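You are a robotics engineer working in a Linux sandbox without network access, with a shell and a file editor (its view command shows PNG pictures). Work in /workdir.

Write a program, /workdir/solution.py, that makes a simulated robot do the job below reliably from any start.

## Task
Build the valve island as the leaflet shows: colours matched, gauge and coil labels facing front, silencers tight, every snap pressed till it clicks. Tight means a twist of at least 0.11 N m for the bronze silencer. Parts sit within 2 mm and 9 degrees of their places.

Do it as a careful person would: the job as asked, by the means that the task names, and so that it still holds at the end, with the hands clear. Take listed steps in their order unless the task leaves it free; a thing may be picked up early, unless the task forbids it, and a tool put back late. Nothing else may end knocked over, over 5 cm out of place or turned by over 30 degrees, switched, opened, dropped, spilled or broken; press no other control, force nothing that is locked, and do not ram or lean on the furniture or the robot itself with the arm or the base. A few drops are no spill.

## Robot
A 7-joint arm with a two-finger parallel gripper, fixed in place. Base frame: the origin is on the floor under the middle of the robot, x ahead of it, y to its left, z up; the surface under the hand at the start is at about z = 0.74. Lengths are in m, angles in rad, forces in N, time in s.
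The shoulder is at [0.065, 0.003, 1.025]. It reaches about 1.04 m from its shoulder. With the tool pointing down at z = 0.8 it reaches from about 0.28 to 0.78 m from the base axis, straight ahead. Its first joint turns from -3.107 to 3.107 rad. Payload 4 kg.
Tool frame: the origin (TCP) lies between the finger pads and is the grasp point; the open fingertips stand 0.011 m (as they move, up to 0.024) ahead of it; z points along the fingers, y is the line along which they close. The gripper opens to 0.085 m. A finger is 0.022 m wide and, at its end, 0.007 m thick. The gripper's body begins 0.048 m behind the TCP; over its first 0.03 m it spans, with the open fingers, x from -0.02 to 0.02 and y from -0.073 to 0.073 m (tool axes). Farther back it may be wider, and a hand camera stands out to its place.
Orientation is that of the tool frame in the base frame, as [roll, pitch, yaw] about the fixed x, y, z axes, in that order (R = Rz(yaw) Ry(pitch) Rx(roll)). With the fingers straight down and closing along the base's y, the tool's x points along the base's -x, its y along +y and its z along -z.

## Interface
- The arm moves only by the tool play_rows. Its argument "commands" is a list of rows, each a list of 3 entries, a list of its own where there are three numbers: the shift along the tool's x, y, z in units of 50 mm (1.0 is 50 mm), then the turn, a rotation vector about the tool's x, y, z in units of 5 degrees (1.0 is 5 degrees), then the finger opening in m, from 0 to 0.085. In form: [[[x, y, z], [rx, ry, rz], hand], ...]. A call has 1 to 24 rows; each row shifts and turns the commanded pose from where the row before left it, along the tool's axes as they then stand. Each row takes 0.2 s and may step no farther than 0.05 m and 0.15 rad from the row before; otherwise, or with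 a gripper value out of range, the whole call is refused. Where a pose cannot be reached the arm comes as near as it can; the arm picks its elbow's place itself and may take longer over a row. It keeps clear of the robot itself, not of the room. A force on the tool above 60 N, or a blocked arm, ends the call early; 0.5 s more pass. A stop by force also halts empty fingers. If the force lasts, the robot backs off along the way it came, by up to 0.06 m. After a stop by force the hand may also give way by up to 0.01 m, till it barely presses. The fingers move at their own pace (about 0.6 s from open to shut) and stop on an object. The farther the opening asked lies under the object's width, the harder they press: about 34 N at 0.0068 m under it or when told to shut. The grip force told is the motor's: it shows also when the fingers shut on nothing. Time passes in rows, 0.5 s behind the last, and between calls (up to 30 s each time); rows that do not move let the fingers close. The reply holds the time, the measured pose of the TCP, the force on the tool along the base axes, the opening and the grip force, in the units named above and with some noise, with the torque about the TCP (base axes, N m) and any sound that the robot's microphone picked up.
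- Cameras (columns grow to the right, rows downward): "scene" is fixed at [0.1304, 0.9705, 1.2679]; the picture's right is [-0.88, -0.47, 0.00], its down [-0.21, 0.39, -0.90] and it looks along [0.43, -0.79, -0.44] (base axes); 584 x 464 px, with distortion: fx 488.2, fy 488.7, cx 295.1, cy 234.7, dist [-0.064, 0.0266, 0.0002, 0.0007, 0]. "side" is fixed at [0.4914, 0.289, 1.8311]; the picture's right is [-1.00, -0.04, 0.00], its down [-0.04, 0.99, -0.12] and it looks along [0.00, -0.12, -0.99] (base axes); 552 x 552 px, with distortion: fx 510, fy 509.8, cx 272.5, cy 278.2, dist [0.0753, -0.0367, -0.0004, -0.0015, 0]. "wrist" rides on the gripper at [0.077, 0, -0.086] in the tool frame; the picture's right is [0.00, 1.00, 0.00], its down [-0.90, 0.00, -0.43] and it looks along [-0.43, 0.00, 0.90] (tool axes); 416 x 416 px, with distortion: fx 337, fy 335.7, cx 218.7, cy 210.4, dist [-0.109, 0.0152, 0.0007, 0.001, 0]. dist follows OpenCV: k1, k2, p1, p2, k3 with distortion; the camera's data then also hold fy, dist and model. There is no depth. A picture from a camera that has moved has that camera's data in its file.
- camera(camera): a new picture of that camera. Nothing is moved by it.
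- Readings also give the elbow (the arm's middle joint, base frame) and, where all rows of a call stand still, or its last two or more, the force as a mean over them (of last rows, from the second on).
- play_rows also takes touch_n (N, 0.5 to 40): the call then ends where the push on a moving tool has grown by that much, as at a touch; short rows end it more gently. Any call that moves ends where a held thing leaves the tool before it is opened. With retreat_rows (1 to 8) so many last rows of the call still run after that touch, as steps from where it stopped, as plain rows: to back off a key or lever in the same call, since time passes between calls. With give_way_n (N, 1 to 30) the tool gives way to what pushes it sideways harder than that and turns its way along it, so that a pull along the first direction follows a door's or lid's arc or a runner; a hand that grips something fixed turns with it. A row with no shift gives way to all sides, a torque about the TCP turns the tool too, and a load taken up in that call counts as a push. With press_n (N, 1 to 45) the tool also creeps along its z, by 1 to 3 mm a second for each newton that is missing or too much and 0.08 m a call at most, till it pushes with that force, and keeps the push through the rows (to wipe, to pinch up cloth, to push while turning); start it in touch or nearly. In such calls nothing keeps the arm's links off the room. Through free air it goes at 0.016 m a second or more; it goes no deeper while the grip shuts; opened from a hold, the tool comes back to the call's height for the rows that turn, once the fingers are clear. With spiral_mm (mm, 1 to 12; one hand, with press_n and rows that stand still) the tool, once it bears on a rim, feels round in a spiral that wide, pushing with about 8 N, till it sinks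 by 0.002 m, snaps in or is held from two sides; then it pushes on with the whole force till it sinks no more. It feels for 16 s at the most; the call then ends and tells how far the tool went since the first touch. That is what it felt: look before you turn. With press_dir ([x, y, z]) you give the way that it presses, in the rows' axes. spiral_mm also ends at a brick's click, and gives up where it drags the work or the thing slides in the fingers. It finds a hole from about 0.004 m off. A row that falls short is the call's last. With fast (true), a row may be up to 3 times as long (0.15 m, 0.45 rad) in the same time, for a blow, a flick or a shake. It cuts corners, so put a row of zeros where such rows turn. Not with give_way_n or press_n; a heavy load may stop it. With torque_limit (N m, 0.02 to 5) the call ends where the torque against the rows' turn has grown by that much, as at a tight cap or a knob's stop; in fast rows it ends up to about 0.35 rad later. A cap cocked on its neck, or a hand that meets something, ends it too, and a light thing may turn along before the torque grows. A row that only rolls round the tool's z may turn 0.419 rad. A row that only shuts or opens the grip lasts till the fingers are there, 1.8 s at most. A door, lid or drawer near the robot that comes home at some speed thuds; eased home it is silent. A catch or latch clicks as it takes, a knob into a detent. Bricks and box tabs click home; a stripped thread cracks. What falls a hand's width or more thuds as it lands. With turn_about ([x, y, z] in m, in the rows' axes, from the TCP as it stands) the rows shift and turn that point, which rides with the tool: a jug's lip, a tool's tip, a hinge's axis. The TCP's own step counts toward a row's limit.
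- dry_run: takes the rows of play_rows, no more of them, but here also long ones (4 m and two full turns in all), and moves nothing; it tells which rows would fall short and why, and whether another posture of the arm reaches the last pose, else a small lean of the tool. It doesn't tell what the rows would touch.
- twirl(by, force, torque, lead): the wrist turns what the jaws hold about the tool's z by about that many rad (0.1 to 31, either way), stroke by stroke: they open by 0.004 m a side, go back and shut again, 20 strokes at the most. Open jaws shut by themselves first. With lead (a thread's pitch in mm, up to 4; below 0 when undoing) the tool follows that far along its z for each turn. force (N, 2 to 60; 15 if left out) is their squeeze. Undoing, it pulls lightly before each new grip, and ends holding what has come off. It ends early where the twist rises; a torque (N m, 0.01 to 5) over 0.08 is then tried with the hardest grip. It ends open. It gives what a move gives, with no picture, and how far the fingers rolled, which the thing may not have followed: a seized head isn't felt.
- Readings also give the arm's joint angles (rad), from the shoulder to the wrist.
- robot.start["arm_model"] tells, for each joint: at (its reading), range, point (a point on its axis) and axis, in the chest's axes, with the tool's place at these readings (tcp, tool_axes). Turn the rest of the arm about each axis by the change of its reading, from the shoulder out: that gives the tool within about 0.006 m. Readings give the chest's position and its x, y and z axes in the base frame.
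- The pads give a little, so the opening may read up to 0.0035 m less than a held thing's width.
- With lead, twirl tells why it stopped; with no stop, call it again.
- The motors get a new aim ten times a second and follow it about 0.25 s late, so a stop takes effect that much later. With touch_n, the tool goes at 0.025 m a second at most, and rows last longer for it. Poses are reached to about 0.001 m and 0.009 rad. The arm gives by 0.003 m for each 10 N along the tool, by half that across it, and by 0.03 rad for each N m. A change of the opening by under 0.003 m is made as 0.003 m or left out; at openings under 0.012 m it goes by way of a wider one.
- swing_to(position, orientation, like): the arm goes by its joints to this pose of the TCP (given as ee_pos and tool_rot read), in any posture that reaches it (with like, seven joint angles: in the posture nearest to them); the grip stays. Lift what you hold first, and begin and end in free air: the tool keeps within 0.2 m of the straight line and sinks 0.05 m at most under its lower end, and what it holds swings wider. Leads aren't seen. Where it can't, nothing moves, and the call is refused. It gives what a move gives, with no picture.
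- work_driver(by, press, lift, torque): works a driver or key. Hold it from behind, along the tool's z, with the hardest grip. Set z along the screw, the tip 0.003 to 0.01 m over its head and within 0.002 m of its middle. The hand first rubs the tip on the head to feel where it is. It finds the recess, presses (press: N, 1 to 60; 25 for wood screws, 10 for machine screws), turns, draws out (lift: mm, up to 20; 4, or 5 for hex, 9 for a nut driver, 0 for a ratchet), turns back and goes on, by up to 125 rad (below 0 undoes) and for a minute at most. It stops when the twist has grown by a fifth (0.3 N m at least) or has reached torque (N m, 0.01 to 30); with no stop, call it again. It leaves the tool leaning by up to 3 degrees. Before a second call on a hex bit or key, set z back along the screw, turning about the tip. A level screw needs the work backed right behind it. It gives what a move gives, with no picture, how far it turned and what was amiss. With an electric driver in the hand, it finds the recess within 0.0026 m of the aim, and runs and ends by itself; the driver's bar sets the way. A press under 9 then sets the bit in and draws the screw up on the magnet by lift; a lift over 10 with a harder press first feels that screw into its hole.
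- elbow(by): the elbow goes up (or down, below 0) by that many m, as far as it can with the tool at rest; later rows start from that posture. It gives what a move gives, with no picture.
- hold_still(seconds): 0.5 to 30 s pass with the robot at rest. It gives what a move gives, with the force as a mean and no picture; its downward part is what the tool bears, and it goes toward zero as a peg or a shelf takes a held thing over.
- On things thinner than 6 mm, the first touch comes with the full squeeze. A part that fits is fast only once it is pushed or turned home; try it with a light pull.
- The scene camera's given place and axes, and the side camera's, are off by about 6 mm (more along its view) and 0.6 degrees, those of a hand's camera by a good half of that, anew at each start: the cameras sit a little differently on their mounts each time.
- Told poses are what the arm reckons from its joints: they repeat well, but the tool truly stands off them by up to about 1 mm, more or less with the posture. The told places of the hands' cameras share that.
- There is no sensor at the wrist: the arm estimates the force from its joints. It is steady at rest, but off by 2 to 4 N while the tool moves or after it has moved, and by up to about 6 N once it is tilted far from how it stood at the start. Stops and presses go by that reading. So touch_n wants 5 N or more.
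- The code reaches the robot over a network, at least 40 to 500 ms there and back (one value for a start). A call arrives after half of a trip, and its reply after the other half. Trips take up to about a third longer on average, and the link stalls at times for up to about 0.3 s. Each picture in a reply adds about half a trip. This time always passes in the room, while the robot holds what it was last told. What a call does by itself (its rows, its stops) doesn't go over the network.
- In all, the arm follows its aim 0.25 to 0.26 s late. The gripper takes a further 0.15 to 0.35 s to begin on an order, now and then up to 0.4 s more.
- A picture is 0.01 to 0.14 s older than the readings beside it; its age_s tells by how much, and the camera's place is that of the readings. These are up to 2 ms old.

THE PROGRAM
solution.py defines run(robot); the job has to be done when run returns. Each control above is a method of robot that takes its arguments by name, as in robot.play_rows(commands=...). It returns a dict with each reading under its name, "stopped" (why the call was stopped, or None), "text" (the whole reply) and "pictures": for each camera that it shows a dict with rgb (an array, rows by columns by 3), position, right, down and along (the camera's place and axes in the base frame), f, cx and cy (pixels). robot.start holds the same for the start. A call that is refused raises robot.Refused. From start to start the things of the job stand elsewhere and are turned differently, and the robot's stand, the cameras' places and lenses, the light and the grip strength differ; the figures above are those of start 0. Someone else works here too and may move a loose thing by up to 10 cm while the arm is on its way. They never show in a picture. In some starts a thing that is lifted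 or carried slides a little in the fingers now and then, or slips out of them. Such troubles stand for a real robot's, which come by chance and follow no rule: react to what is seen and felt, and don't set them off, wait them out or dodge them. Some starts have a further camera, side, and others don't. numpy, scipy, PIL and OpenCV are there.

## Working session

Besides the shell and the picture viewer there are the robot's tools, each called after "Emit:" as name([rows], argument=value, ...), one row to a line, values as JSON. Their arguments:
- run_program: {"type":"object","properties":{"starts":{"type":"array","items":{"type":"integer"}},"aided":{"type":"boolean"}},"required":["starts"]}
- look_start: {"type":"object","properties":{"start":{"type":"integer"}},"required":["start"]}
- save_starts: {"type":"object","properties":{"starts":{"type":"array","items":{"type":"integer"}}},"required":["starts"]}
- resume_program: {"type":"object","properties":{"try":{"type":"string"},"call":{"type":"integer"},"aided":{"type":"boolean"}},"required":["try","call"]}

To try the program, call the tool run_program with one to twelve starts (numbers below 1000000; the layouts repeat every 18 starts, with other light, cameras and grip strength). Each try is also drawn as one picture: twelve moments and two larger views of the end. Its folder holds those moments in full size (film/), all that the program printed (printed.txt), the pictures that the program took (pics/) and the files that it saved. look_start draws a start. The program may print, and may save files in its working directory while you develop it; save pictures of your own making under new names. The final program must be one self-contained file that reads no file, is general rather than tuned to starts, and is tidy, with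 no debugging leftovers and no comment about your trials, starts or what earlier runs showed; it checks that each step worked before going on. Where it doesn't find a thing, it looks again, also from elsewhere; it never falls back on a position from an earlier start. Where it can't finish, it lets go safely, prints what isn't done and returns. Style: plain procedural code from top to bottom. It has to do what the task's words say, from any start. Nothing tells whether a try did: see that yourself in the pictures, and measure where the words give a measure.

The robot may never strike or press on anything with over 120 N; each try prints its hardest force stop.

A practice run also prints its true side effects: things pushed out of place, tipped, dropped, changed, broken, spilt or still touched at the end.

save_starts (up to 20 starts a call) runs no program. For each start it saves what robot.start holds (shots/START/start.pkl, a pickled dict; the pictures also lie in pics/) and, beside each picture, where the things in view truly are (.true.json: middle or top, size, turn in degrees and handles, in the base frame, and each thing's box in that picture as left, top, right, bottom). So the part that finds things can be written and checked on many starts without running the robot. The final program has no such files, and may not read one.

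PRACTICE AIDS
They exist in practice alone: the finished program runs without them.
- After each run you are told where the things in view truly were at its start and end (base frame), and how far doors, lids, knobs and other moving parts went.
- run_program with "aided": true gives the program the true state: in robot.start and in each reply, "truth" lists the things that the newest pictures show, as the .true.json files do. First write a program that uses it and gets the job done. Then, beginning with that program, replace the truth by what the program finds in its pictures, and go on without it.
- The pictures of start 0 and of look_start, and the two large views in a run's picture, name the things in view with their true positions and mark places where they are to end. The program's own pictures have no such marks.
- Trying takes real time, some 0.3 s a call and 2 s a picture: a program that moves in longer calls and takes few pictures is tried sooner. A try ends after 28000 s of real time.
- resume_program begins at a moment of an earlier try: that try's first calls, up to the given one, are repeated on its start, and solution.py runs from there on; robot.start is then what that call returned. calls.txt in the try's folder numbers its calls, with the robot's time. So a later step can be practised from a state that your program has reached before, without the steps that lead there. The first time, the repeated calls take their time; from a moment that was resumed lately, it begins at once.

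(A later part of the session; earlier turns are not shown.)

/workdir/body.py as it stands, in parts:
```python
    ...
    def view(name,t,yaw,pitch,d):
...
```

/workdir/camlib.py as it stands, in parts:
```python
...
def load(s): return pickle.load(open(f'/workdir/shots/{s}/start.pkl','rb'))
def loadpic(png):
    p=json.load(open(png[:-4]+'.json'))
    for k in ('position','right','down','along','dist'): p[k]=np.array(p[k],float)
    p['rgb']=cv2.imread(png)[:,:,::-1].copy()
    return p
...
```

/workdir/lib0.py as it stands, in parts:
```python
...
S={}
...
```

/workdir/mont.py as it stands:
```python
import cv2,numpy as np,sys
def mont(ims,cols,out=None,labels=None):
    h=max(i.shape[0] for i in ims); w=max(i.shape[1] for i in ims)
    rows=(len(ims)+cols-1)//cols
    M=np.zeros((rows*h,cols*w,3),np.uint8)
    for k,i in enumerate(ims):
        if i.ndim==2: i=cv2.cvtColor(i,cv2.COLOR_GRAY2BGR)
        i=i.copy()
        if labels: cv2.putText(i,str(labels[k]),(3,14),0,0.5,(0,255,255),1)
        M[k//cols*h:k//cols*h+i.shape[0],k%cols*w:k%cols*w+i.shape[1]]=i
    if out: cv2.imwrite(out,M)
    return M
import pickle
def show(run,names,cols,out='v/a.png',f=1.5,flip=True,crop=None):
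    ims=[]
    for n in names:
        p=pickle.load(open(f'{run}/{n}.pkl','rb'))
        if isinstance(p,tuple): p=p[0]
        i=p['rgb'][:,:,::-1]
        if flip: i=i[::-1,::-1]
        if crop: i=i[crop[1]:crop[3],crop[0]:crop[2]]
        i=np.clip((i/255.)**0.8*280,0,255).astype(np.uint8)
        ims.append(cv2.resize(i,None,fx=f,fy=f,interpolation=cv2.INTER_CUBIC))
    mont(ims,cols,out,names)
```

View /workdir/v/a.png

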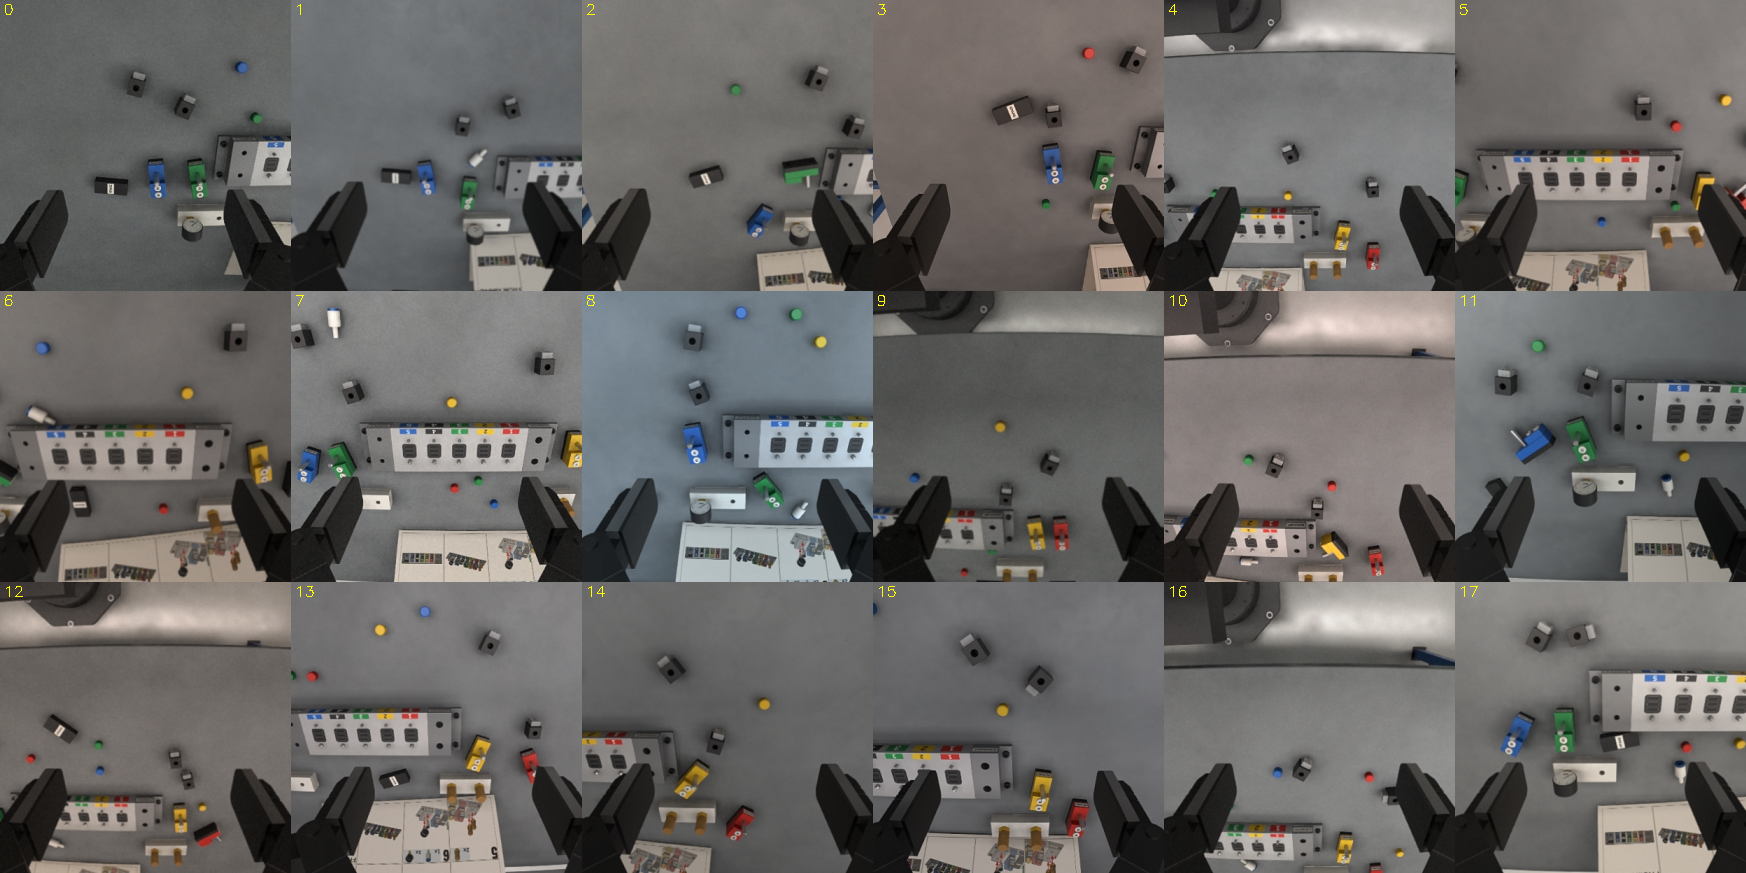

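```bash
mkdir -p /workdir/src; cd /workdir/src; cat > a_head.py <<'E'
"""Builds the valve island of the leaflet, guided by the hand camera and by touch.

Poses are 4 x 4 matrices in the base frame. Shapes are written in mm, all else is in m.
A part's own frame has x to the right, y to the back and z up, as the part sits on the rail.
"""
import cv2
import numpy as np
from scipy.optimize import least_squares
from scipy.spatial.transform import Rotation

MM = 0.001
DEG = np.pi / 180
UP = np.array([0.0, 0.0, 1.0])


# ---------------------------------------------------------------- poses

def pose(shift=(0, 0, 0), turn=(0, 0, 0)):
    """A pose from a shift and a rotation vector."""
    result = np.eye(4)
    result[:3, :3] = cv2.Rodrigues(np.array(turn, float))[0]
    result[:3, 3] = shift
    return result


def inverse(a):
    result = np.eye(4)
    result[:3, :3] = a[:3, :3].T
    result[:3, 3] = -a[:3, :3].T @ a[:3, 3]
    return result


def carry_points(a, points):
    return np.asarray(points, float) @ a[:3, :3].T + a[:3, 3]


def turn_of(a):
    return Rotation.from_matrix(a[:3, :3]).as_rotvec()


def placed(a, position):
    """The pose with its turn kept, at another position."""
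    result = a.copy()
    result[:3, 3] = position
    return result


def raised(a, height):
    return placed(a, a[:3, 3] + height * UP)


def wrapped(angle):
    return (angle + np.pi) % (2 * np.pi) - np.pi


def unit(v):
    return v / np.maximum(np.linalg.norm(v, axis=-1, keepdims=True), 1e-12)


E
cat > b_solid.py <<'E'
# ---------------------------------------------------------------- solids

def prism(outline, low, high, paint, axis=2, smooth=False, taper=1.0):
    """A convex outline drawn out along z (axis 2), y (axis 1) or x (axis 0)."""
    outline = np.array(outline, float)
    n = len(outline)
    top = outline.mean(0) + taper * (outline - outline.mean(0))
    corners = np.vstack([np.insert(outline, axis, low, axis=1), np.insert(top, axis, high, axis=1)]) * MM
    faces = [[i, (i + 1) % n, n + (i + 1) % n, n + i] for i in range(n)]
    faces += [list(range(n)), list(range(n, 2 * n))]
    first, second, third = (corners[[face[k] for face in faces]] for k in range(3))
    normals = unit(np.cross(second - first, third - first))
    normals *= np.sign(np.sum(normals * (first - corners.mean(0)), 1))[:, None]
    edges = [(n + i, n + (i + 1) % n, i, n + 1, False) for i in range(n)]
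    if abs(high - low) > 0.3:
        edges += [(i, (i + 1) % n, i, n, False) for i in range(n)]
        edges += [(i, n + i, (i - 1) % n, i, smooth) for i in range(n)]
    return {"corners": corners, "faces": faces, "normals": normals, "offsets": np.sum(normals * first, 1),
            "edges": edges, "paint": paint, "flat": abs(high - low) <= 0.3}


def box(x0, x1, y0, y1, z0, z1, paint):
    return prism([(x0, y0), (x1, y0), (x1, y1), (x0, y1)], z0, z1, paint)


def cylinder(a, b, radius, low, high, paint, axis=2, sides=20, taper=1.0):
    angles = np.arange(sides) * 2 * np.pi / sides
    radius = radius * (1 + 3.3 / sides ** 2)
    outline = np.c_[a + radius * np.cos(angles), b + radius * np.sin(angles)]
    return prism(outline, low, high, paint, axis, True, taper)


def face_samples(corners, spacing):
    """Points spread over a convex face, and the area that each stands for."""
    area = np.linalg.norm(np.cross(corners, np.roll(corners, -1, 0)).sum(0)) / 2
    if len(corners) == 4:
        a, b = (max(1, round(np.linalg.norm(corners[k] - corners[0]) / spacing)) for k in (1, 3))
        u, v = (g.reshape(-1, 1) for g in np.meshgrid((np.arange(a) + 0.5) / a, (np.arange(b) + 0.5) / b))
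        points = (1 - v) * ((1 - u) * corners[0] + u * corners[1]) + v * ((1 - u) * corners[3] + u * corners[2])
    else:
        k = np.arange(max(3, round(area / spacing ** 2)))
        around = k * 0.618034 % 1 * len(corners)
        i = around.astype(int)
        rim = corners[i] + (around - i)[:, None] * (corners[(i + 1) % len(corners)] - corners[i])
        points = corners.mean(0) + np.sqrt((k + 0.5) / len(k))[:, None] * (rim - corners.mean(0))
    return points, area / len(points)


def shape(solids, spacing=2.5 * MM):
    """Joins solids into one shape, with points on its edges and on its skin."""
    s = {"solids": solids,
         "normals": np.vstack([q["normals"] for q in solids]),
         "offsets": np.concatenate([q["offsets"] for q in solids]),
         "first": np.cumsum([0] + [len(q["offsets"]) for q in solids[:-1]]),
         "paint": np.array([PAINT_INDEX[q["paint"]] for q in solids]),
         "corners": np.vstack([q["corners"] for q in solids])}
    s["low"], s["high"] = s["corners"].min(0), s["corners"].max(0)
    s["middle"] = (s["low"] + s["high"]) / 2
    s["radius"] = np.linalg.norm(s["corners"] - s["middle"], axis=1).max()
    edge, skin = [], []
    for q in solids:
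        for i, j, a, b, smooth in q["edges"]:
            step = q["corners"][j] - q["corners"][i]
            length = np.linalg.norm(step)
            n = max(1, round(length / spacing))
            edge += [[*(q["corners"][i] + step * (k + 0.5) / n), *(step / length), *q["normals"][a],
                      *q["normals"][b], smooth, length / n] for k in range(n)]
        for face, normal in zip(q["faces"], q["normals"]):
            points, area = face_samples(q["corners"][face], spacing)
            skin += [[*p, *normal, area, PAINT_INDEX[q["paint"]]] for p in points]
    edge, skin = np.array(edge), np.array(skin)
    skin = skin[(skin[:, 6] > 0.1 * MM ** 2) & (distance_to(s, skin[:, :3] + 0.03 * MM * skin[:, 3:6]) > 0)]
    s.update(edge=edge[:, :3], edge_along=edge[:, 3:6], edge_left=edge[:, 6:9], edge_right=edge[:, 9:12],
             edge_smooth=edge[:, 12] > 0, edge_length=edge[:, 13],
             skin=skin[:, :3], skin_normal=skin[:, 3:6], skin_area=skin[:, 6], skin_paint=skin[:, 7].astype(int))
    return s


def distance_to(s, points):
    """A lower bound of the distance of points, in the shape's frame, from the shape; below 0 inside it."""
    return np.maximum.reduceat(points @ s["normals"].T - s["offsets"], s["first"], axis=1).min(1)


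def cast(things, origin, rays):
    """Follows unit rays from a point: the distance, paint and normal of what each meets first."""
    depth = np.full(len(rays), np.inf)
    paint = np.zeros(len(rays), int)
    normal = np.tile(UP, (len(rays), 1))
    for thing in things:
        s, turn = thing["shape"], thing["pose"][:3, :3]
        start, local = (origin - thing["pose"][:3, 3]) @ turn, rays @ turn
        towards = s["middle"] - start
        near = np.flatnonzero(towards @ towards - np.maximum(local @ towards, 0) ** 2 < s["radius"] ** 2)
        if len(near) == 0:
            continue
        slope = local[near] @ s["normals"].T
        slope[np.abs(slope) < 1e-9] = 1e-9
        cross = (s["offsets"] - s["normals"] @ start) / slope
        entries = np.where(slope < 0, cross, -np.inf)
        entry = np.maximum.reduceat(entries, s["first"], axis=1)
        leave = np.minimum.reduceat(np.where(slope > 0, cross, np.inf), s["first"], axis=1)
        entry[(entry > leave) | (entry < 0)] = np.inf
        solid, first_hit = entry.argmin(1), entry.min(1)
        nearer = first_hit < depth[near]
        face = (entries[nearer] == first_hit[nearer, None]).argmax(1)
        hit = near[nearer]
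        depth[hit], paint[hit], normal[hit] = first_hit[nearer], s["paint"][solid[nearer]], s["normals"][face] @ turn.T
    return depth, paint, normal


E
cat > d_vision.py <<'E'
# ---------------------------------------------------------------- pictures

def make_view(picture):
    """A picture with its lens and the camera's told pose."""
    told = np.eye(4)
    told[:3, :3] = Rotation.from_matrix(np.array([picture[k] for k in ("right", "down", "along")]).T).as_matrix()
    told[:3, 3] = picture["position"]
    lens = np.array([[picture["f"], 0, picture["cx"]], [0, picture.get("fy", picture["f"]), picture["cy"]], [0, 0, 1]])
    rgb = cv2.GaussianBlur(np.asarray(picture["rgb"], np.float32), (0, 0), 0.7)
    return {"rgb": rgb, "colour": rgb / np.median(rgb[::4, ::4], (0, 1)), "lens": lens, "told": told, "pose": told,
            "dist": np.array(picture.get("dist", [0] * 5), float), "hand": []}


def project(view, points, camera=None):
    """The pixels of points of the base frame."""
    camera = view["pose"] if camera is None else camera
    local = (points - camera[:3, 3]) @ camera[:3, :3]
    depth = np.maximum(local[..., 2], 1e-3)
    x, y = np.clip(local[..., 0] / depth, -1.3, 1.3), np.clip(local[..., 1] / depth, -1.3, 1.3)
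    k1, k2, p1, p2, k3 = view["dist"]
    r2 = np.minimum(x * x + y * y, 1.3)
    radial = 1 + r2 * (k1 + r2 * (k2 + r2 * k3))
    u = x * radial + 2 * p1 * x * y + p2 * (r2 + 2 * x * x)
    v = y * radial + p1 * (r2 + 2 * y * y) + 2 * p2 * x * y
    lens = view["lens"]
    return np.stack([lens[0, 0] * u + lens[0, 2], lens[1, 1] * v + lens[1, 2]], -1)


def rays_of(view, pixels):
    flat = cv2.undistortPointsIter(np.array(pixels, float).reshape(-1, 1, 2), view["lens"], view["dist"], None, None,
                                   (cv2.TERM_CRITERIA_COUNT, 12, 0)).reshape(-1, 2)
    return unit(np.c_[flat, np.ones(len(flat))]) @ view["pose"][:3, :3].T


def on_level(view, pixels, height):
    """Where the rays of pixels meet a level plane."""
    rays, eye = rays_of(view, pixels), view["pose"][:3, 3]
    return eye + rays * ((height - eye[2]) / np.minimum(rays[:, 2], -0.05))[:, None]


def inside_picture(view, pixels, margin):
    rows, columns = view["rgb"].shape[:2]
    return np.all((pixels > margin) & (pixels < np.array([columns, rows]) - 1 - margin), -1)


def sample(image, pixels):
    """The image at pixels given as an array of n x m x 2."""
    return cv2.remap(image, pixels.astype(np.float32), None, cv2.INTER_LINEAR, borderMode=cv2.BORDER_REPLICATE)


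def shaded(paint, normal):
    """The colour, relative to the bench top, that a face of this paint and normal should have."""
    up = np.clip(normal[..., 2:], 0, 1)
    return PAINT_SIDE[paint] + up * (PAINT_TOP[paint] - PAINT_SIDE[paint])


def edge_marks(view, thing, others, reach):
    """Finds the thing's edges in the picture, within reach pixels of where its pose puts them."""
    s, a, eye = thing["shape"], thing["pose"], view["pose"][:3, 3]
    towards = carry_points(inverse(a), eye) - s["edge"]
    left, right = np.sum(towards * s["edge_left"], 1) > 0, np.sum(towards * s["edge_right"], 1) > 0
    points = carry_points(a, s["edge"])
    pixels = project(view, points)
    index = np.flatnonzero(np.where(s["edge_smooth"], left != right, left | right) & inside_picture(view, pixels, 4))
    if len(index) == 0:
        return None
    points, pixels = points[index], pixels[index]
    along = (project(view, points + 0.1 * MM * s["edge_along"][index] @ a[:3, :3].T) - pixels) / (0.1 * MM)
    across = unit(along)[:, ::-1] * [-1, 1]
    rays = np.vstack([unit(points - eye), rays_of(view, pixels - across), rays_of(view, pixels + across)])
    depth, paint, normal = cast([thing] + others, eye, rays)
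    colour = shaded(paint, normal).reshape(3, -1, 3)
    step = colour[2] - colour[1]
    contrast = np.linalg.norm(step, axis=1)
    keep = (depth[:len(index)] > np.linalg.norm(points - eye, axis=1) - 0.3 * MM) & (contrast > 0.12)
    for shift in (-2.5, 2.5):
        keep &= cast(view["hand"], eye, rays_of(view, pixels + shift * across))[0] > np.linalg.norm(points - eye, axis=1)
    if not keep.any():
        return None
    length = (np.linalg.norm(along, axis=1) * s["edge_length"][index])[keep]
    index, pixels, across, step, contrast = index[keep], pixels[keep], across[keep], step[keep], contrast[keep]
    offsets = np.arange(-reach - 1.5, reach + 1.6, 0.5)
    line = pixels[:, None] + offsets[None, :, None] * across[:, None]
    aside = (across[:, ::-1] * [1, -1] * np.minimum(length / 3, 1.5)[:, None])[:, None]
    profile = sum(sample(view["colour"], line + k * aside) for k in (-1, 0, 1)) / 3
    profile = np.einsum("nmc,nc->nm", profile, step / contrast[:, None])
    slope, offsets = (profile[:, 4:] - profile[:, :-4]) / 2, offsets[2:-2]
    inner = slope[:, 1:-1]
    peak = (inner >= slope[:, :-2]) & (inner > slope[:, 2:]) & (inner > np.maximum(0.015, 0.05 * contrast)[:, None])
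    merit = np.sqrt(np.clip(inner / (0.25 * contrast[:, None]), 0, 1)) * np.exp(-0.5 * (offsets[1:-1] / reach) ** 2)
    best = (merit * peak).argmax(1) + 1
    rows = np.arange(len(best))
    found = peak[rows, best - 1]
    before, here, after = slope[rows, best - 1], slope[rows, best], slope[rows, best + 1]
    offset = offsets[best] + 0.25 * (before - after) / np.minimum(before - 2 * here + after, -1e-6)
    offset = np.where(found, offset, 0)
    share = np.minimum(length, 6) / 6
    return {"view": view, "index": index, "points": s["edge"][index], "across": across, "offset": offset,
            "goal": np.sum(pixels * across, 1) + offset, "found": found, "share": share * np.minimum(contrast / 0.5, 1),
            "weight": found * share * np.clip(here / 0.08, 0, 1) ** 2}


def mark_errors(marks, a, camera=None):
    """How many pixels the edges of a thing at pose a lie beside their marks."""
    return np.sum(project(marks["view"], carry_points(a, marks["points"]), camera) * marks["across"], 1) - marks["goal"]


def settle(errors, weight, spread, start, tolerance):
    """Robust least squares: parameters that are drawn to 0 with their spread and make the errors small."""
    x = start.copy()
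    probes = np.eye(len(x)) * 1e-5
    base = errors(x)
    slopes = np.stack([(errors(x + p) - base) / 1e-5 for p in probes], 1)
    change = np.zeros(len(x))
    for width in (3 * tolerance, 2 * tolerance, tolerance, tolerance, tolerance):
        miss = base + slopes @ change
        w = weight / (1 + (miss / width) ** 2) ** 2 / 0.7 ** 2
        change = -np.linalg.solve(slopes.T @ (slopes * w[:, None]) + np.diag(spread ** -2.0),
                                  slopes.T @ (w * base) + x / spread ** 2)
    return x + change


def refine(thing, views, others, spread, frame=None, reaches=(6, 4, 2.5, 1.5)):
    """Moves the thing until its edges lie on those of the pictures; returns the share of edges that do.

    spread tells how far it may shift along and turn about the axes of frame."""
    first = thing["pose"]
    frame = placed(np.eye(4) if frame is None else frame, carry_points(first, thing["shape"]["middle"]))
    within = inverse(frame) @ first
    x, agreement = np.zeros(6), 0.0
    for reach in reaches:
        marks = [m for m in (edge_marks(v, thing, others, reach) for v in views) if m]
        if not marks:
            return 0.0

        def errors(y):
            return np.concatenate([mark_errors(m, frame @ pose(y[:3], y[3:]) @ within) for m in marks])

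        weight, share, found = (np.concatenate([m[k] for m in marks]) for k in ("weight", "share", "found"))
        x = settle(errors, weight, np.array(spread), x, max(0.8, reach / 3))
        thing["pose"] = frame @ pose(x[:3], x[3:]) @ within
        agreement = np.sum(share * (found & (np.abs(errors(x)) < 1.0))) / np.sum(share)
    return agreement


E
cd ..; cat > geom.py <<'E'
import numpy as np,cv2,pickle,glob
exec(open('src/a_head.py').read())
PAINTS={"bench":((1,1,1),(1,1,1)),
 "black":((.52,.5,.5),(.22,.22,.22)),"hole":((.15,.15,.15),(.15,.15,.15)),
 "red":((1.9,.45,.42),(1.15,.22,.22)),"yellow":((2,1.6,.4),(1.2,.95,.15)),"green":((.45,1.25,.65),(.18,.7,.33)),"blue":((.5,1,1.8),(.2,.5,1.05)),
 "white":((2,2,1.9),(1.25,1.25,1.2)),"alloy":((2,2,2),(.9,.9,.9)),"grey":((1.4,1.4,1.42),(.75,.75,.77)),"steel":((1.5,1.5,1.5),(1.2,1.2,1.2)),
 "bronze":((1.6,1.1,.6),(1.1,.7,.33)),"brass":((1.8,1.35,.45),(1.3,.9,.25)),"gasket":((.7,.7,.7),(.4,.4,.4))}
PAINT_INDEX={k:i for i,k in enumerate(PAINTS)}
PAINT_TOP=np.array([v[0] for v in PAINTS.values()],float);PAINT_SIDE=np.array([v[1] for v in PAINTS.values()],float)
exec(open('src/b_solid.py').read());exec(open('src/d_vision.py').read())
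np.set_printoptions(suppress=True,precision=4,linewidth=170)
def rounded(x,y,a,b,r):
    o=[]
    for k,(sx,sy) in enumerate([(1,1),(-1,1),(-1,-1),(1,-1)]):
        for t in (0,45,90):
            o.append((x+sx*(a-r)+r*np.cos((k*90+t)*DEG),y+sy*(b-r)+r*np.sin((k*90+t)*DEG)))
    return o
def rail(P):
    g=lambda k:P[k]
    H=g('H');D=g('D');S=[box(-g('L1'),g('L1'),-D,D,0,H,'alloy')]
    for s in (-1,1):
        S.append(box(*sorted([s*g('L1'),s*g('L2')]),-D,D,0,H,'grey'))
        S.append(box(*sorted([s*g('L2'),s*g('L3')]),-D,D,0,g('Hf'),'grey'))
        for t in (-1,1): S.append(cylinder(s*g('sx'),t*g('sy'),g('sr'),g('Hf'),g('sh'),'black',sides=12))
    for t in (-1,1):
        S.append(cylinder(g('ex'),t*g('ey'),g('er'),H,H+.05,'hole',sides=16))
        S.append(cylinder(g('px'),t*g('py'),g('pr'),H,H+.05,'hole',sides=16))
    for i,c in enumerate(['red','yellow','green','black','blue']):
        x=(i-2)*g('pitch')
        S.append(prism(rounded(x,g('gy'),g('ga'),g('gb'),4),H,H+.05,'gasket'))
        S.append(box(x-g('la'),x+g('la'),g('ly0'),g('ly1'),H,H+.05,c))
        S.append(prism([(x-g('fa'),g('fz0')),(x+g('fa'),g('fz0')),(x+g('fa'),g('fz1')),(x-g('fa'),g('fz1'))],-D,-D-.05,c,axis=1))
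        S.append(cylinder(x,g('p1y'),g('p1r'),H,H+g('p1h'),'steel',sides=12))
        S.append(cylinder(x,g('p2y'),g('p2r'),H,H+g('p2h'),'steel',sides=12))
    return S
PR=dict(H=24,D=44,L1=121.5,L2=164,L3=184,Hf=6,sx=175,sy=32,sr=5,sh=10,ex=-143,ey=22,er=6.5,px=143,py=22,pr=4.3,pitch=45,gy=0,ga=12.5,gb=14.5,la=15,ly0=-43,ly1=-33,fa=15,fz0=4,fz1=21,p1y=-21,p1r=2.5,p1h=6,p2y=21,p2r=4,p2h=4)
def loadv(run,n):
    p=pickle.load(open(f'{run}/{n}.pkl','rb'))
    v=make_view(p[0] if isinstance(p,tuple) else p); v['name']=n
    return v
def overlay(v,things,others=[],f=3,crop=True,reach=3,pad=12):
    im=np.clip((v['rgb'][:,:,::-1]/255)**.8*280,0,255).astype(np.uint8)
    im=cv2.resize(im,None,fx=f,fy=f,interpolation=cv2.INTER_CUBIC); allp=[]
    for t in things:
        m=edge_marks(v,t,[o for o in others if o is not t],reach)
        if not m: continue
        px=project(v,carry_points(t['pose'],m['points'])); allp.append(px)
        for p,fo,o in zip(px,m['found'],m['offset']):
            q=((p+.5)*f-.5)
            cv2.circle(im,(int(round(q[0])),int(round(q[1]))),1,(0,255,0) if fo and abs(o)<1 else (255,0,255),-1 if f>2 else 0)
    if crop and allp:
        a=np.vstack(allp);lo=np.maximum(a.min(0)-pad,0)*f;hi=(a.max(0)+pad)*f
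        im=im[int(lo[1]):int(hi[1]),int(lo[0]):int(hi[0])]
    return im
E
cat > m1.py <<'E'
from geom import *
from mont import mont
run='runs/004_start9'
V=[loadv(run,n) for n in ['man_a0','man_a1','man_a2','man_a3','man_a4','man_b0','man_b1','man_b2']]
P=dict(PR);keys=list(P)
T0=pose([0.586,0.144,0.74],[0,0,-90*DEG])
x=np.zeros(len(keys)+3+6)
def unpack(x):
    Q={k:PR[k]+x[9+i]*1000 for i,k in enumerate(keys)}
    return Q,pose([x[0],x[1],0])@T0@pose(turn=[0,0,x[2]]),pose(x[3:6],x[6:9])
cache={}
import functools
@functools.lru_cache(200)
def mk(vals): return shape(rail(dict(zip(keys,vals))),4*MM)
for reach in (12,8,5,3,2,2):
    Q,T,C=unpack(x); s=mk(tuple(Q.values()))
    for v in V: v['pose']=v['told']@C
    M=[edge_marks(v,dict(shape=s,pose=T),[],reach) for v in V]
    def err(y):
        Q,T,C=unpack(y); s2=mk(tuple(Q.values()))
        if len(s2['edge'])!=len(s['edge']): s2=s
        return np.concatenate([mark_errors({**m,'points':s2['edge'][m['index']]},T,m['view']['told']@C) for m in M])
    sp=np.r_[.01,.01,.1,[.003]*3,[.006]*3,[.003 if reach<6 else 1e-5]*len(keys)]
    x=settle(err,np.concatenate([m['weight'] for m in M]),sp,x,max(.8,reach/3))
    print(reach,x[:9],np.median(np.abs(err(x))))
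Q,T,C=unpack(x);print({k:round(float(v),2) for k,v in Q.items()})
for v in V: v['pose']=v['told']@C
pickle.dump((C,T),open('cal9.pkl','wb'))
mont([overlay(V[i],[dict(shape=mk(tuple(Q.values())),pose=T)],f=2)[::-1,::-1] for i in (0,4,7,5)],2,'v/a.png')
E
time python3 m1.py
```

```text
12 [ 0.0014  0.0061  0.001   0.0036  0.0135  0.0023  0.0802 -0.0104 -0.0044] 3.0889679166871815
8 [-0.0009  0.0031  0.0009  0.0009  0.0072  0.0036  0.0601 -0.0171 -0.0056] 1.8128362857779337
5 [-0.0011  0.0055  0.0004  0.0007  0.0029 -0.0032  0.0332 -0.008  -0.0045] 3.0323145151960205
3 [-0.0003  0.0046  0.0005 -0.0004 -0.0006 -0.0069  0.007  -0.0074 -0.0043] 1.5633138905646504
2 [ 0.      0.0043  0.0005 -0.0008  0.0003 -0.007   0.0096 -0.0075 -0.0043] 0.2932480675393876
2 [ 0.0001  0.0042  0.0006 -0.0008  0.0004 -0.0071  0.0096 -0.0074 -0.0043] 0.2229355177511536
{'H': 30.62, 'D': 45.77, 'L1': 123.64, 'L2': 167.75, 'L3': 187.72, 'Hf': 8.61, 'sx': 177.98, 'sy': 31.96, 'sr': 5.86, 'sh': 13.21, 'ex': -146.0, 'ey': 23.65, 'er': 6.55, 'px': 146.03, 'py': 21.88, 'pr': 4.3, 'pitch': 46.01, 'gy': 0.07, 'ga': 12.81, 'gb': 14.8, 'la': 14.84, 'ly0': -44.11, 'ly1': -34.58, 'fa': 16.77, 'fz0': 7.72, 'fz1': 25.46, 'p1y': -21.9, 'p1r': 2.94, 'p1h': 6.62, 'p2y': 22.17, 'p2r': 4.17, 'p2h': 5.33}
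real	0m19.440s
user	0m36.264s
sys	0m0.911s
```

View /workdir/v/a.png

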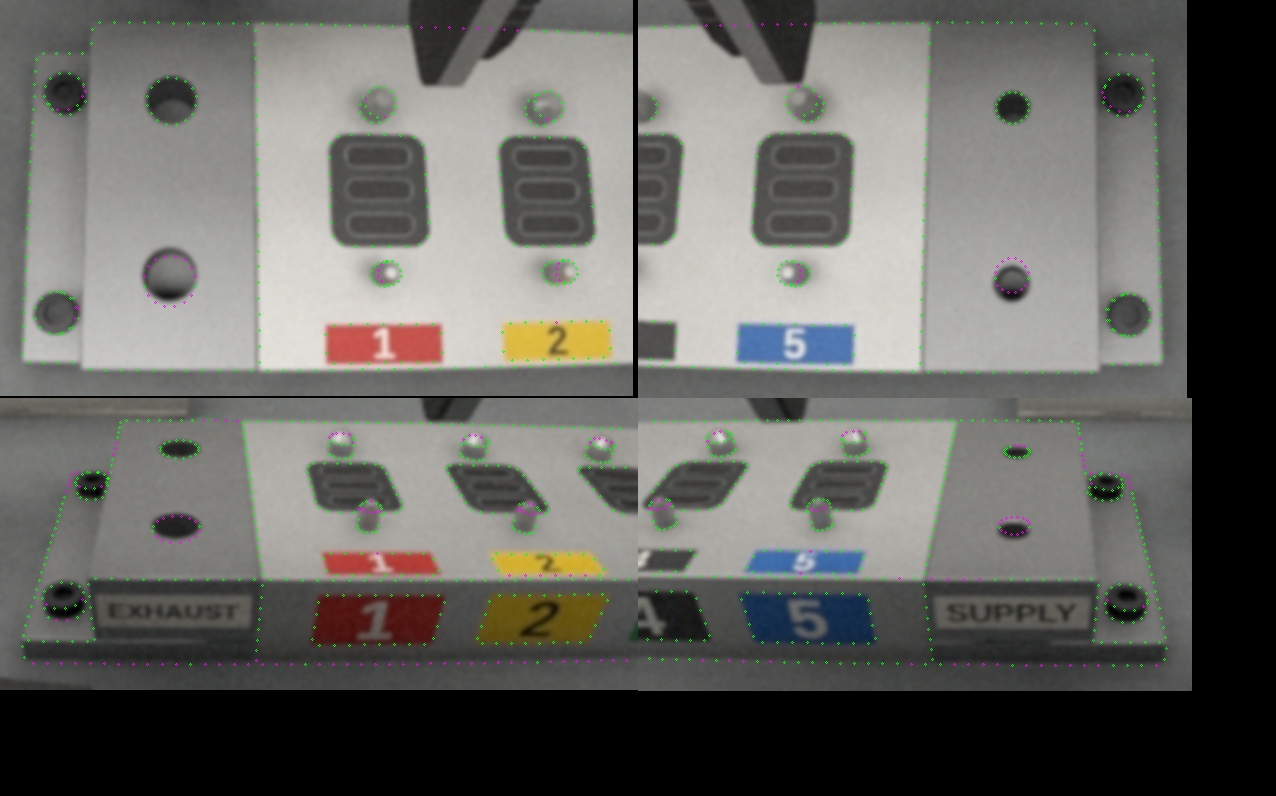

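```bash
cd /workdir; cat > lib1.py <<'E'
import numpy as np, cv2, json, pickle
from scipy.spatial.transform import Rotation as Rot
S={}
D=np.pi/180
def rz(a): return Rot.from_euler('z',a).as_matrix()
def ry(a): return Rot.from_euler('y',a).as_matrix()
def rx(a): return Rot.from_euler('x',a).as_matrix()
FAR=np.diag([1.,-1.,-1.])
def ori(yaw,tilt=0): return rz(yaw*D)@ry(-tilt*D)@FAR   # camera side towards yaw; tilt>0: tip towards camera side
def note(r):
    S['r']=r
    S['p']=np.array(r['ee_pos']); S['R']=Rot.from_euler('xyz',r['tool_rot']).as_matrix()
    return r
def init(robot):
    S['robot']=robot; note(robot.start); S['w']=0.085; S['cp']=S['p'];S['cR']=S['R']
def rows_to(p0,R0,p1,R1,w,step=0.04,turn=0.13):
    rv=Rot.from_matrix(R0.T@R1).as_rotvec()
    n=max(1,int(np.ceil(max(np.linalg.norm(p1-p0)/step,np.linalg.norm(rv)/turn))))
    rows=[];R=R0
    for i in range(n):
        rows.append([(R.T@(p1-p0)/n/0.05).tolist(),(np.degrees(rv/n)/5).tolist(),w])
        R=R@Rot.from_rotvec(rv/n).as_matrix()
    return rows
def go(p,R=None,w=None,step=0.04,turn=0.13,pad=2,**kw):
    if w is not None: S['w']=w
    R=S['R'] if R is None else R
    rows=rows_to(S['p'],S['R'],np.array(p,float),R,S['w'],step,turn)+[[[0,0,0],[0,0,0],S['w']]]*pad
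    for i in range(0,len(rows),24):
        r=note(S['robot'].play_rows(commands=rows[i:i+24],**kw))
        if r['stopped']: print('STOP',r['stopped']); break
    return r
def swing(p,R,like):
    return note(S['robot'].swing_to(position=list(map(float,p)),orientation=Rot.from_matrix(R).as_euler('xyz').tolist(),like=like))
CAMP=np.array([0.077,0,-0.086]); CAMA=np.array([-0.4322,0,0.9018])
def snap(name='wrist',save=None):
    pic=S['robot'].camera(camera=name)['pictures'][name]
    if save: pickle.dump((pic,{k:v for k,v in S['r'].items() if k!='pictures'}),open(save+'.pkl','wb'))
    return pic
def err(p,R): return np.round((S['p']-p)*1000,1),np.round(Rot.from_matrix(S['R']@R.T).as_rotvec()*1000)
E
cat > body.py <<'E'
def run(robot):
    init(robot)
    r=swing([0.5,0.15,1.0],ori(0),[0.3,0.4,0,1.5,0,1.3,0.3]); print(r['text'])
    for i in range(3): print(note(robot.hold_still(seconds=1))['ee_pos'],S['r']['tool_rot'])
    for i in range(4): print(note(robot.play_rows(commands=[[[0,0,0],[0,0,0],0.085]]*2))['ee_pos'],S['r']['tool_rot'])
    for i in range(8): print('x',note(robot.play_rows(commands=[[[0.8*(-1)**i,0,0],[0,0,0],0.085]]))['ee_pos'],S['r']['tool_rot'])
    for i in range(8): print('s',note(robot.play_rows(commands=[[[0.004,0,0],[0,0,0],0.085]]*1))['ee_pos'],S['r']['tool_rot'])
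    def view(name,t,yaw,tilt,d):
        R=ori(yaw,tilt); t=np.array(t,float)
        p=t-R@(CAMA*d+CAMP)
        if min(p[2],S['p'][2])<0.86:
            go([*S['p'][:2],max(0.87,S['p'][2])],pad=0); go([*p[:2],max(p[2],0.87)],R,pad=0)
        r=go(p,R); e=err(p,R)
        note(robot.hold_still(seconds=0.5))
        pic=snap(save=name)
        print(name,*e,*err(p,R),r['joint angles'],np.round(S['R'].T@(pic['position']-S['p']),4))
    i=0
    for yaw,tilt,ys,d in [(0,25,[0.27,0.15,0.03],.2),(0,0,[0.03,0.27],.17),(0,-25,[0.27,0.03],.2),(-80,0,[0.0,0.15,0.29],.2),(0,10,[.15],.33),(80,0,[0.29,0.15,0.0],.2)]:
        for y in ys:
            view(f'man_c{i}',[0.586,y,0.77],yaw,tilt,d); i+=1
    for nm,t,yaws in [('valve',[0.592,-0.197,0.765],[70,-17,-100]),('fit',[0.715,-0.245,0.748],[-20]),('gauge',[0.715,-0.06,0.77],[-80,0,80]),('sil',[0.715,0.35,0.77],[90,20]),
                      ('coil',[0.417,0.407,0.754],[90,0,-60]),('cap',[0.35,0.32,0.747],[-40,40,120]),('blank',[0.338,-0.01,0.748],[100,0,-70])]:
        for j,yaw in enumerate(yaws):
            view(f'{nm}_c{j}',t,yaw,{'fit':25,'sil':15,'gauge':10}.get(nm,-10),0.17 if nm in('coil','cap','blank','fit') else 0.21)
    for j,(yaw,w) in enumerate([(0,0.085),(0,0.03),(-90,0.03),(-90,0.085)]):
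        go([0.3,0.5,1.0],ori(yaw+60),w=w,pad=5); snap('scene',f'hand_s{j}'); snap('wrist',f'hand_w{j}'); print(S['r']['width'])
E
cat lib1.py body.py > solution.py
```

```text
(no output)
```

Emit:
run_program(starts=[9])

```text
start 9: the program ran to its end; ended at 222 s after 170 calls; force stops 0; side effects: none; picture: runs/005_start9/film.png
truly, at the start (base frame, m): black solenoid coil middle [0.417, 0.407, 0.754], turned -114.0 degrees; black solenoid coil middle [0.488, 0.326, 0.754], turned -96.0 degrees; black solenoid coil middle [0.541, -0.088, 0.754], turned -88.0 degrees; black solenoid coil middle [0.483, -0.15, 0.754], turned -76.0 degrees; red clamp valve middle [0.59, 0.438, 0.769], turned -84.0 degrees; red coil cap middle [0.748, 0.209, 0.747], turned -34.0 degrees; yellow clamp valve middle [0.588, 0.386, 0.769], turned -80.0 degrees; yellow coil cap middle [0.35, 0.32, 0.747], turned 32.0 degrees; green clamp valve middle [0.617, -0.085, 0.769], turned -101.0 degrees; green coil cap middle [0.662, 0.286, 0.747], turned 120.0 degrees; blue clamp valve middle [0.592, -0.197, 0.769], turned -107.0 degrees; blue coil cap middle [0.46, 0.146, 0.747], turned -71.0 degrees; black blanking plate middle [0.338, -0.01, 0.748], turned -162.0 degrees; bronze silencer middle [0.715, 0.38, 0.78], turned -90.0 degrees; bronze silencer middle [0.715, 0.32, 0.78], turned -90.0 degrees; pressure gauge middle [0.715, -0.08, 0.781], turned -90.0 degrees
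truly, at the end (base frame, m): black solenoid coil middle [0.369, 0.493, 0.754], turned -142.0 degrees; black solenoid coil middle [0.488, 0.326, 0.754], turned -96.0 degrees; black solenoid coil middle [0.541, -0.088, 0.754], turned -88.0 degrees; black solenoid coil middle [0.483, -0.15, 0.754], turned -76.0 degrees; red clamp valve middle [0.59, 0.438, 0.769], turned -84.0 degrees; red coil cap middle [0.748, 0.209, 0.747], turned -34.0 degrees; yellow clamp valve middle [0.588, 0.386, 0.769], turned -80.0 degrees; yellow coil cap middle [0.35, 0.32, 0.747], turned 32.0 degrees; green clamp valve middle [0.617, -0.085, 0.769], turned -101.0 degrees; green coil cap middle [0.662, 0.286, 0.747], turned 120.0 degrees; blue clamp valve middle [0.592, -0.197, 0.769], turned -107.0 degrees; blue coil cap middle [0.46, 0.146, 0.747], turned -71.0 degrees; black blanking plate middle [0.338, -0.01, 0.748], turned -162.0 degrees; bronze silencer middle [0.715, 0.38, 0.78], turned -90.0 degrees; bronze silencer middle [0.715, 0.32, 0.78], turned -90.0 degrees; pressure gauge middle [0.715, -0.08, 0.781], turned -90.0 degrees
.5 -0.2] [ 2. -4.  1.] [-0.3  0.5 -0.1] [ 0. -4.  3.] [-0.298, 0.981, 0.134, 0.881, -0.099, 1.456, 0.11] [ 0.0776 -0.0001 -0.0872]
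valve_c2 [ 0.4 -0.4  0.3] [ 4.  1. -1.] [ 0.4 -0.3  0.1] [ 4.  1. -1.] [-0.319, 0.84, 0.368, 1.222, -0.464, 1.229, -0.983] [ 0.0768 -0.0009 -0.0871]
fit_c0 [-0.4 -0.3 -0.3] [ 1. -2.  1.] [-0.4 -0.3 -0.2] [ 1. -2.  1.] [-0.337, 0.833, 0.049, 1.513, -0.119, 0.36, 0.113] [ 0.078  -0.     -0.0866]
gauge_c0 [ 0.9 -0.6  0.8] [-2.  1.  3.] [ 0.9 -0.6  0.9] [-2.  1.  3.] [0.197, 0.988, 0.546, 0.909, -0.293, 1.278, -1.199] [ 0.0772 -0.0008 -0.0869]
gauge_c1 [-0.2  0.2  0.2] [ 2.  2. -3.] [-0.2  0.2  0.3] [ 2.  2. -3.] [-0.051, 0.836, 0.11, 1.154, -0.124, 0.986, 0.175] [ 0.0778  0.0004 -0.0868]
gauge_c2 [-0.2 -0.2 -0.6] [ 4. -6. -3.] [-0.3 -0.1 -0.6] [ 5. -5. -4.] [-0.286, 1.004, -0.291, 0.838, 0.068, 1.306, 1.504] [ 0.0768  0.0013 -0.0868]
sil_c0 [-1.5  0.6 -0.4] [-5.  7.  3.] [-1.5  0.3 -0.4] [-5.  7.  3.] [0.319, 1.206, -0.316, 0.403, 0.058, 1.449, 1.148] [ 0.0766  0.0009 -0.0869]
sil_c1 [-0.5  0.  -0.5] [ 1. -7.  4.] [-0.5 -0.1 -0.7] [ 1. -7.  4.] [0.529, 0.969, 0.051, 0.899, 0.002, 1.011, -0.155] [ 0.0778  0.0007 -0.0869]
coil_c0 [-0.9 -0.3 -0.4] [ 1. -0. -4.] [-0.8 -0.3  0. ] [ 1. -2. -4.] [0.831, 0.887, -0.173, 1.257, 0.257, 1.162, 0.496] [ 0.0763  0.001  -0.0867]
coil_c1 [ 0.2 -0.9 -0.8] [-2.  0.  2.] [ 0.1 -0.9 -0.7] [-2.  0.  2.] [0.81, 0.866, 0.079, 1.285, -0.197, 1.129, -0.654] [ 0.0775  0.0003 -0.0872]
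coil_c2 [-0.3 -0.4 -0.2] [-4. -0. -2.] [-0.2 -0.4  0. ] [-3. -2. -2.] [0.915, 0.761, 0.295, 1.543, -0.485, 0.888, -1.435] [ 0.0773 -0.0007 -0.0872]
cap_c0 [0.  0.5 0. ] [-9.  3.  2.] [0.  0.5 0. ] [-9.  3.  2.] [0.826, 0.628, 0.194, 1.854, -0.412, 0.756, -1.051] [ 0.0776 -0.0001 -0.0872]
cap_c1 [0.3 0.3 0.3] [ 3. -2. -0.] [0.2 0.3 0.3] [ 3. -2. -0.] [0.787, 0.709, -0.044, 1.662, 0.009, 0.941, -0.131] [ 0.0772  0.0009 -0.0871]
cap_c2 [-0.9  0.6  0.3] [-0. -2.  4.] [-0.8  0.6  0.4] [-0. -2.  4.] [0.763, 0.674, -0.304, 1.794, 0.471, 0.838, 0.744] [ 0.0758  0.0006 -0.0868]
blank_c0 [0.2 0.5 0.2] [-2.  1.  0.] [0.2 0.5 0.1] [-2.  1.  0.] [0.134, 0.396, -0.068, 2.382, 0.515, 0.419, 1.072] [ 0.0763  0.0008 -0.0868]
blank_c1 [-0.4  0.4 -0.4] [-1.  1.  2.] [-0.2  0.5 -0.2] [-1.  1.  2.] [0.087, 0.48, 0.155, 2.183, -0.098, 0.661, 0.143] [ 0.0775  0.0004 -0.0872]
blank_c2 [-0.5 -0.3  0. ] [-4.  0.  4.] [-0.5 -0.2  0.2] [-4.  0.  4.] [0.028, 0.443, 0.328, 2.292, -0.506, 0.593, -0.496] [ 0.0771 -0.0011 -0.0872]
0.0851
0.0297
0.0297
0.0851
```

```bash
cd /workdir; head -42 runs/005_start9/printed.txt | cut -c1-170;  python3 -c "
from mont import *
show('runs/005_start9',['hand_s0','hand_s1','hand_s2','hand_s3'],4,f=1.0,flip=False,crop=(200,0,584,464))
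"
```

```text
t: 7.4
ee_pos: [0.5001, 0.1496, 1.0005]
tool_rot: [-3.14, 0.004, 0.002]
ft_force: [0.9, 1.7, -0.8]
ft_torque: [-0.51, 0.21, -0.01]
width: 0.0851
finger_force: 0.1
joint angles: [0.597, 0.421, 0.412, 1.497, -0.176, 1.26, -0.162]
elbow: [0.2079, 0.0931, 1.4081]
chest position: [-0.0001, 0.0002, 1.0251]
chest axes: [[1.0, 0.0, 0.0], [0.0, 1.0, 0.0], [0.0, 0.0, 1.0]]
[0.5, 0.1498, 1.0005] [-3.14, 0.004, 0.002]
[0.5, 0.1498, 1.0005] [-3.14, 0.004, 0.002]
[0.5, 0.1498, 1.0005] [-3.14, 0.004, 0.002]
[0.5, 0.1498, 1.0005] [-3.14, 0.004, 0.002]
[0.5, 0.1498, 1.0005] [-3.14, 0.004, 0.002]
[0.5, 0.1498, 1.0005] [-3.14, 0.004, 0.002]
[0.5, 0.1498, 1.0005] [-3.14, 0.004, 0.002]
x [0.5405, 0.1499, 1.0001] [-3.14, 0.005, 0.002]
x [0.4999, 0.15, 0.9994] [-3.138, 0.0, 0.002]
x [0.5398, 0.1502, 0.9997] [-3.14, 0.005, 0.002]
x [0.5001, 0.1498, 1.0001] [-3.138, 0.0, 0.002]
x [0.5404, 0.15, 0.9995] [-3.14, 0.005, 0.002]
x [0.4997, 0.1495, 1.0002] [-3.138, 0.0, 0.002]
x [0.5404, 0.1501, 0.9996] [-3.14, 0.005, 0.001]
x [0.4996, 0.1502, 0.9996] [-3.138, 0.002, 0.002]
s [0.5, 0.1502, 0.9997] [-3.14, 0.003, 0.002]
s [0.5, 0.1502, 0.9997] [-3.14, 0.003, 0.002]
s [0.5, 0.1502, 0.9997] [-3.14, 0.003, 0.002]
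s [0.5, 0.1502, 0.9997] [-3.14, 0.003, 0.002]
s [0.5007, 0.1504, 1.0] [-3.14, 0.003, 0.002]
s [0.5007, 0.1504, 1.0001] [-3.14, 0.003, 0.002]
s [0.5007, 0.1504, 1.0001] [-3.14, 0.003, 0.002]
s [0.5017, 0.1499, 0.9999] [-3.14, 0.003, 0.002]
man_c0 [ 0.  -0.6  0.7] [ 1. -6.  0.] [ 0.1 -0.5  0.8] [ 1. -6.  0.] [0.96, 0.635, 0.482, 1.806, -0.08, 0.387, -0.545] [ 0.078   0.     -0.0865]
man_c1 [-0.1 -0.2 -0.6] [-1.  5. -1.] [ 0.  -0.2 -0.3] [-1.  5. -1.] [0.637, 0.524, 0.346, 1.995, -0.068, 0.244, -0.309] [ 0.0777  0.0001 -0.0867]
man_c2 [-0.7 -0.2 -0.5] [-1.  3.  4.] [-0.5 -0.1 -0.2] [-1.  3.  4.] [0.148, 0.466, 0.093, 2.082, -0.061, 0.164, -0.01] [ 0.078   0.0002 -0.0867]
man_c3 [ 0.1  0.  -0. ] [1. 0. 0.] [0.2 0.  0.2] [1. 0. 0.] [0.106, 0.717, 0.086, 1.524, -0.072, 0.904, 0.002] [ 0.0777  0.     -0.0868]
man_c4 [-0.1 -0.7  0.2] [-1.  2.  0.] [ 0.  -0.7  0.5] [-1.  0.  0.] [0.517, 0.846, 0.084, 1.246, -0.073, 1.052, -0.424] [ 0.0778  0.0006 -0.0869]
man_c5 [-10.8  -0.1  15.6] [ -1. -83.   0.] [-10.8   0.   15.9] [ -1. -83.   0.] [0.382, 1.37, 0.035, 0.044, -0.18, 2.054, -0.426] [ 0.0774  0.0006 -0.0872]
man_c6 [-0.2 -0.7 -0. ] [0. 4. 2.] [-0.3 -0.5 -0.1] [0. 4. 2.] [0.052, 1.215, 0.059, 0.483, -0.066, 1.885, -0.023] [ 0.0771  0.0003 -0.0874]
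man_c7 [ 0.3  0.1 -0.3] [-1.  4. -2.] [ 0.3  0.1 -0.3] [-1.  4. -2.] [0.199, 0.707, 0.372, 1.482, -0.281, 1.009, -1.157] [ 0.0776 -0.0007 -0.0869]
```

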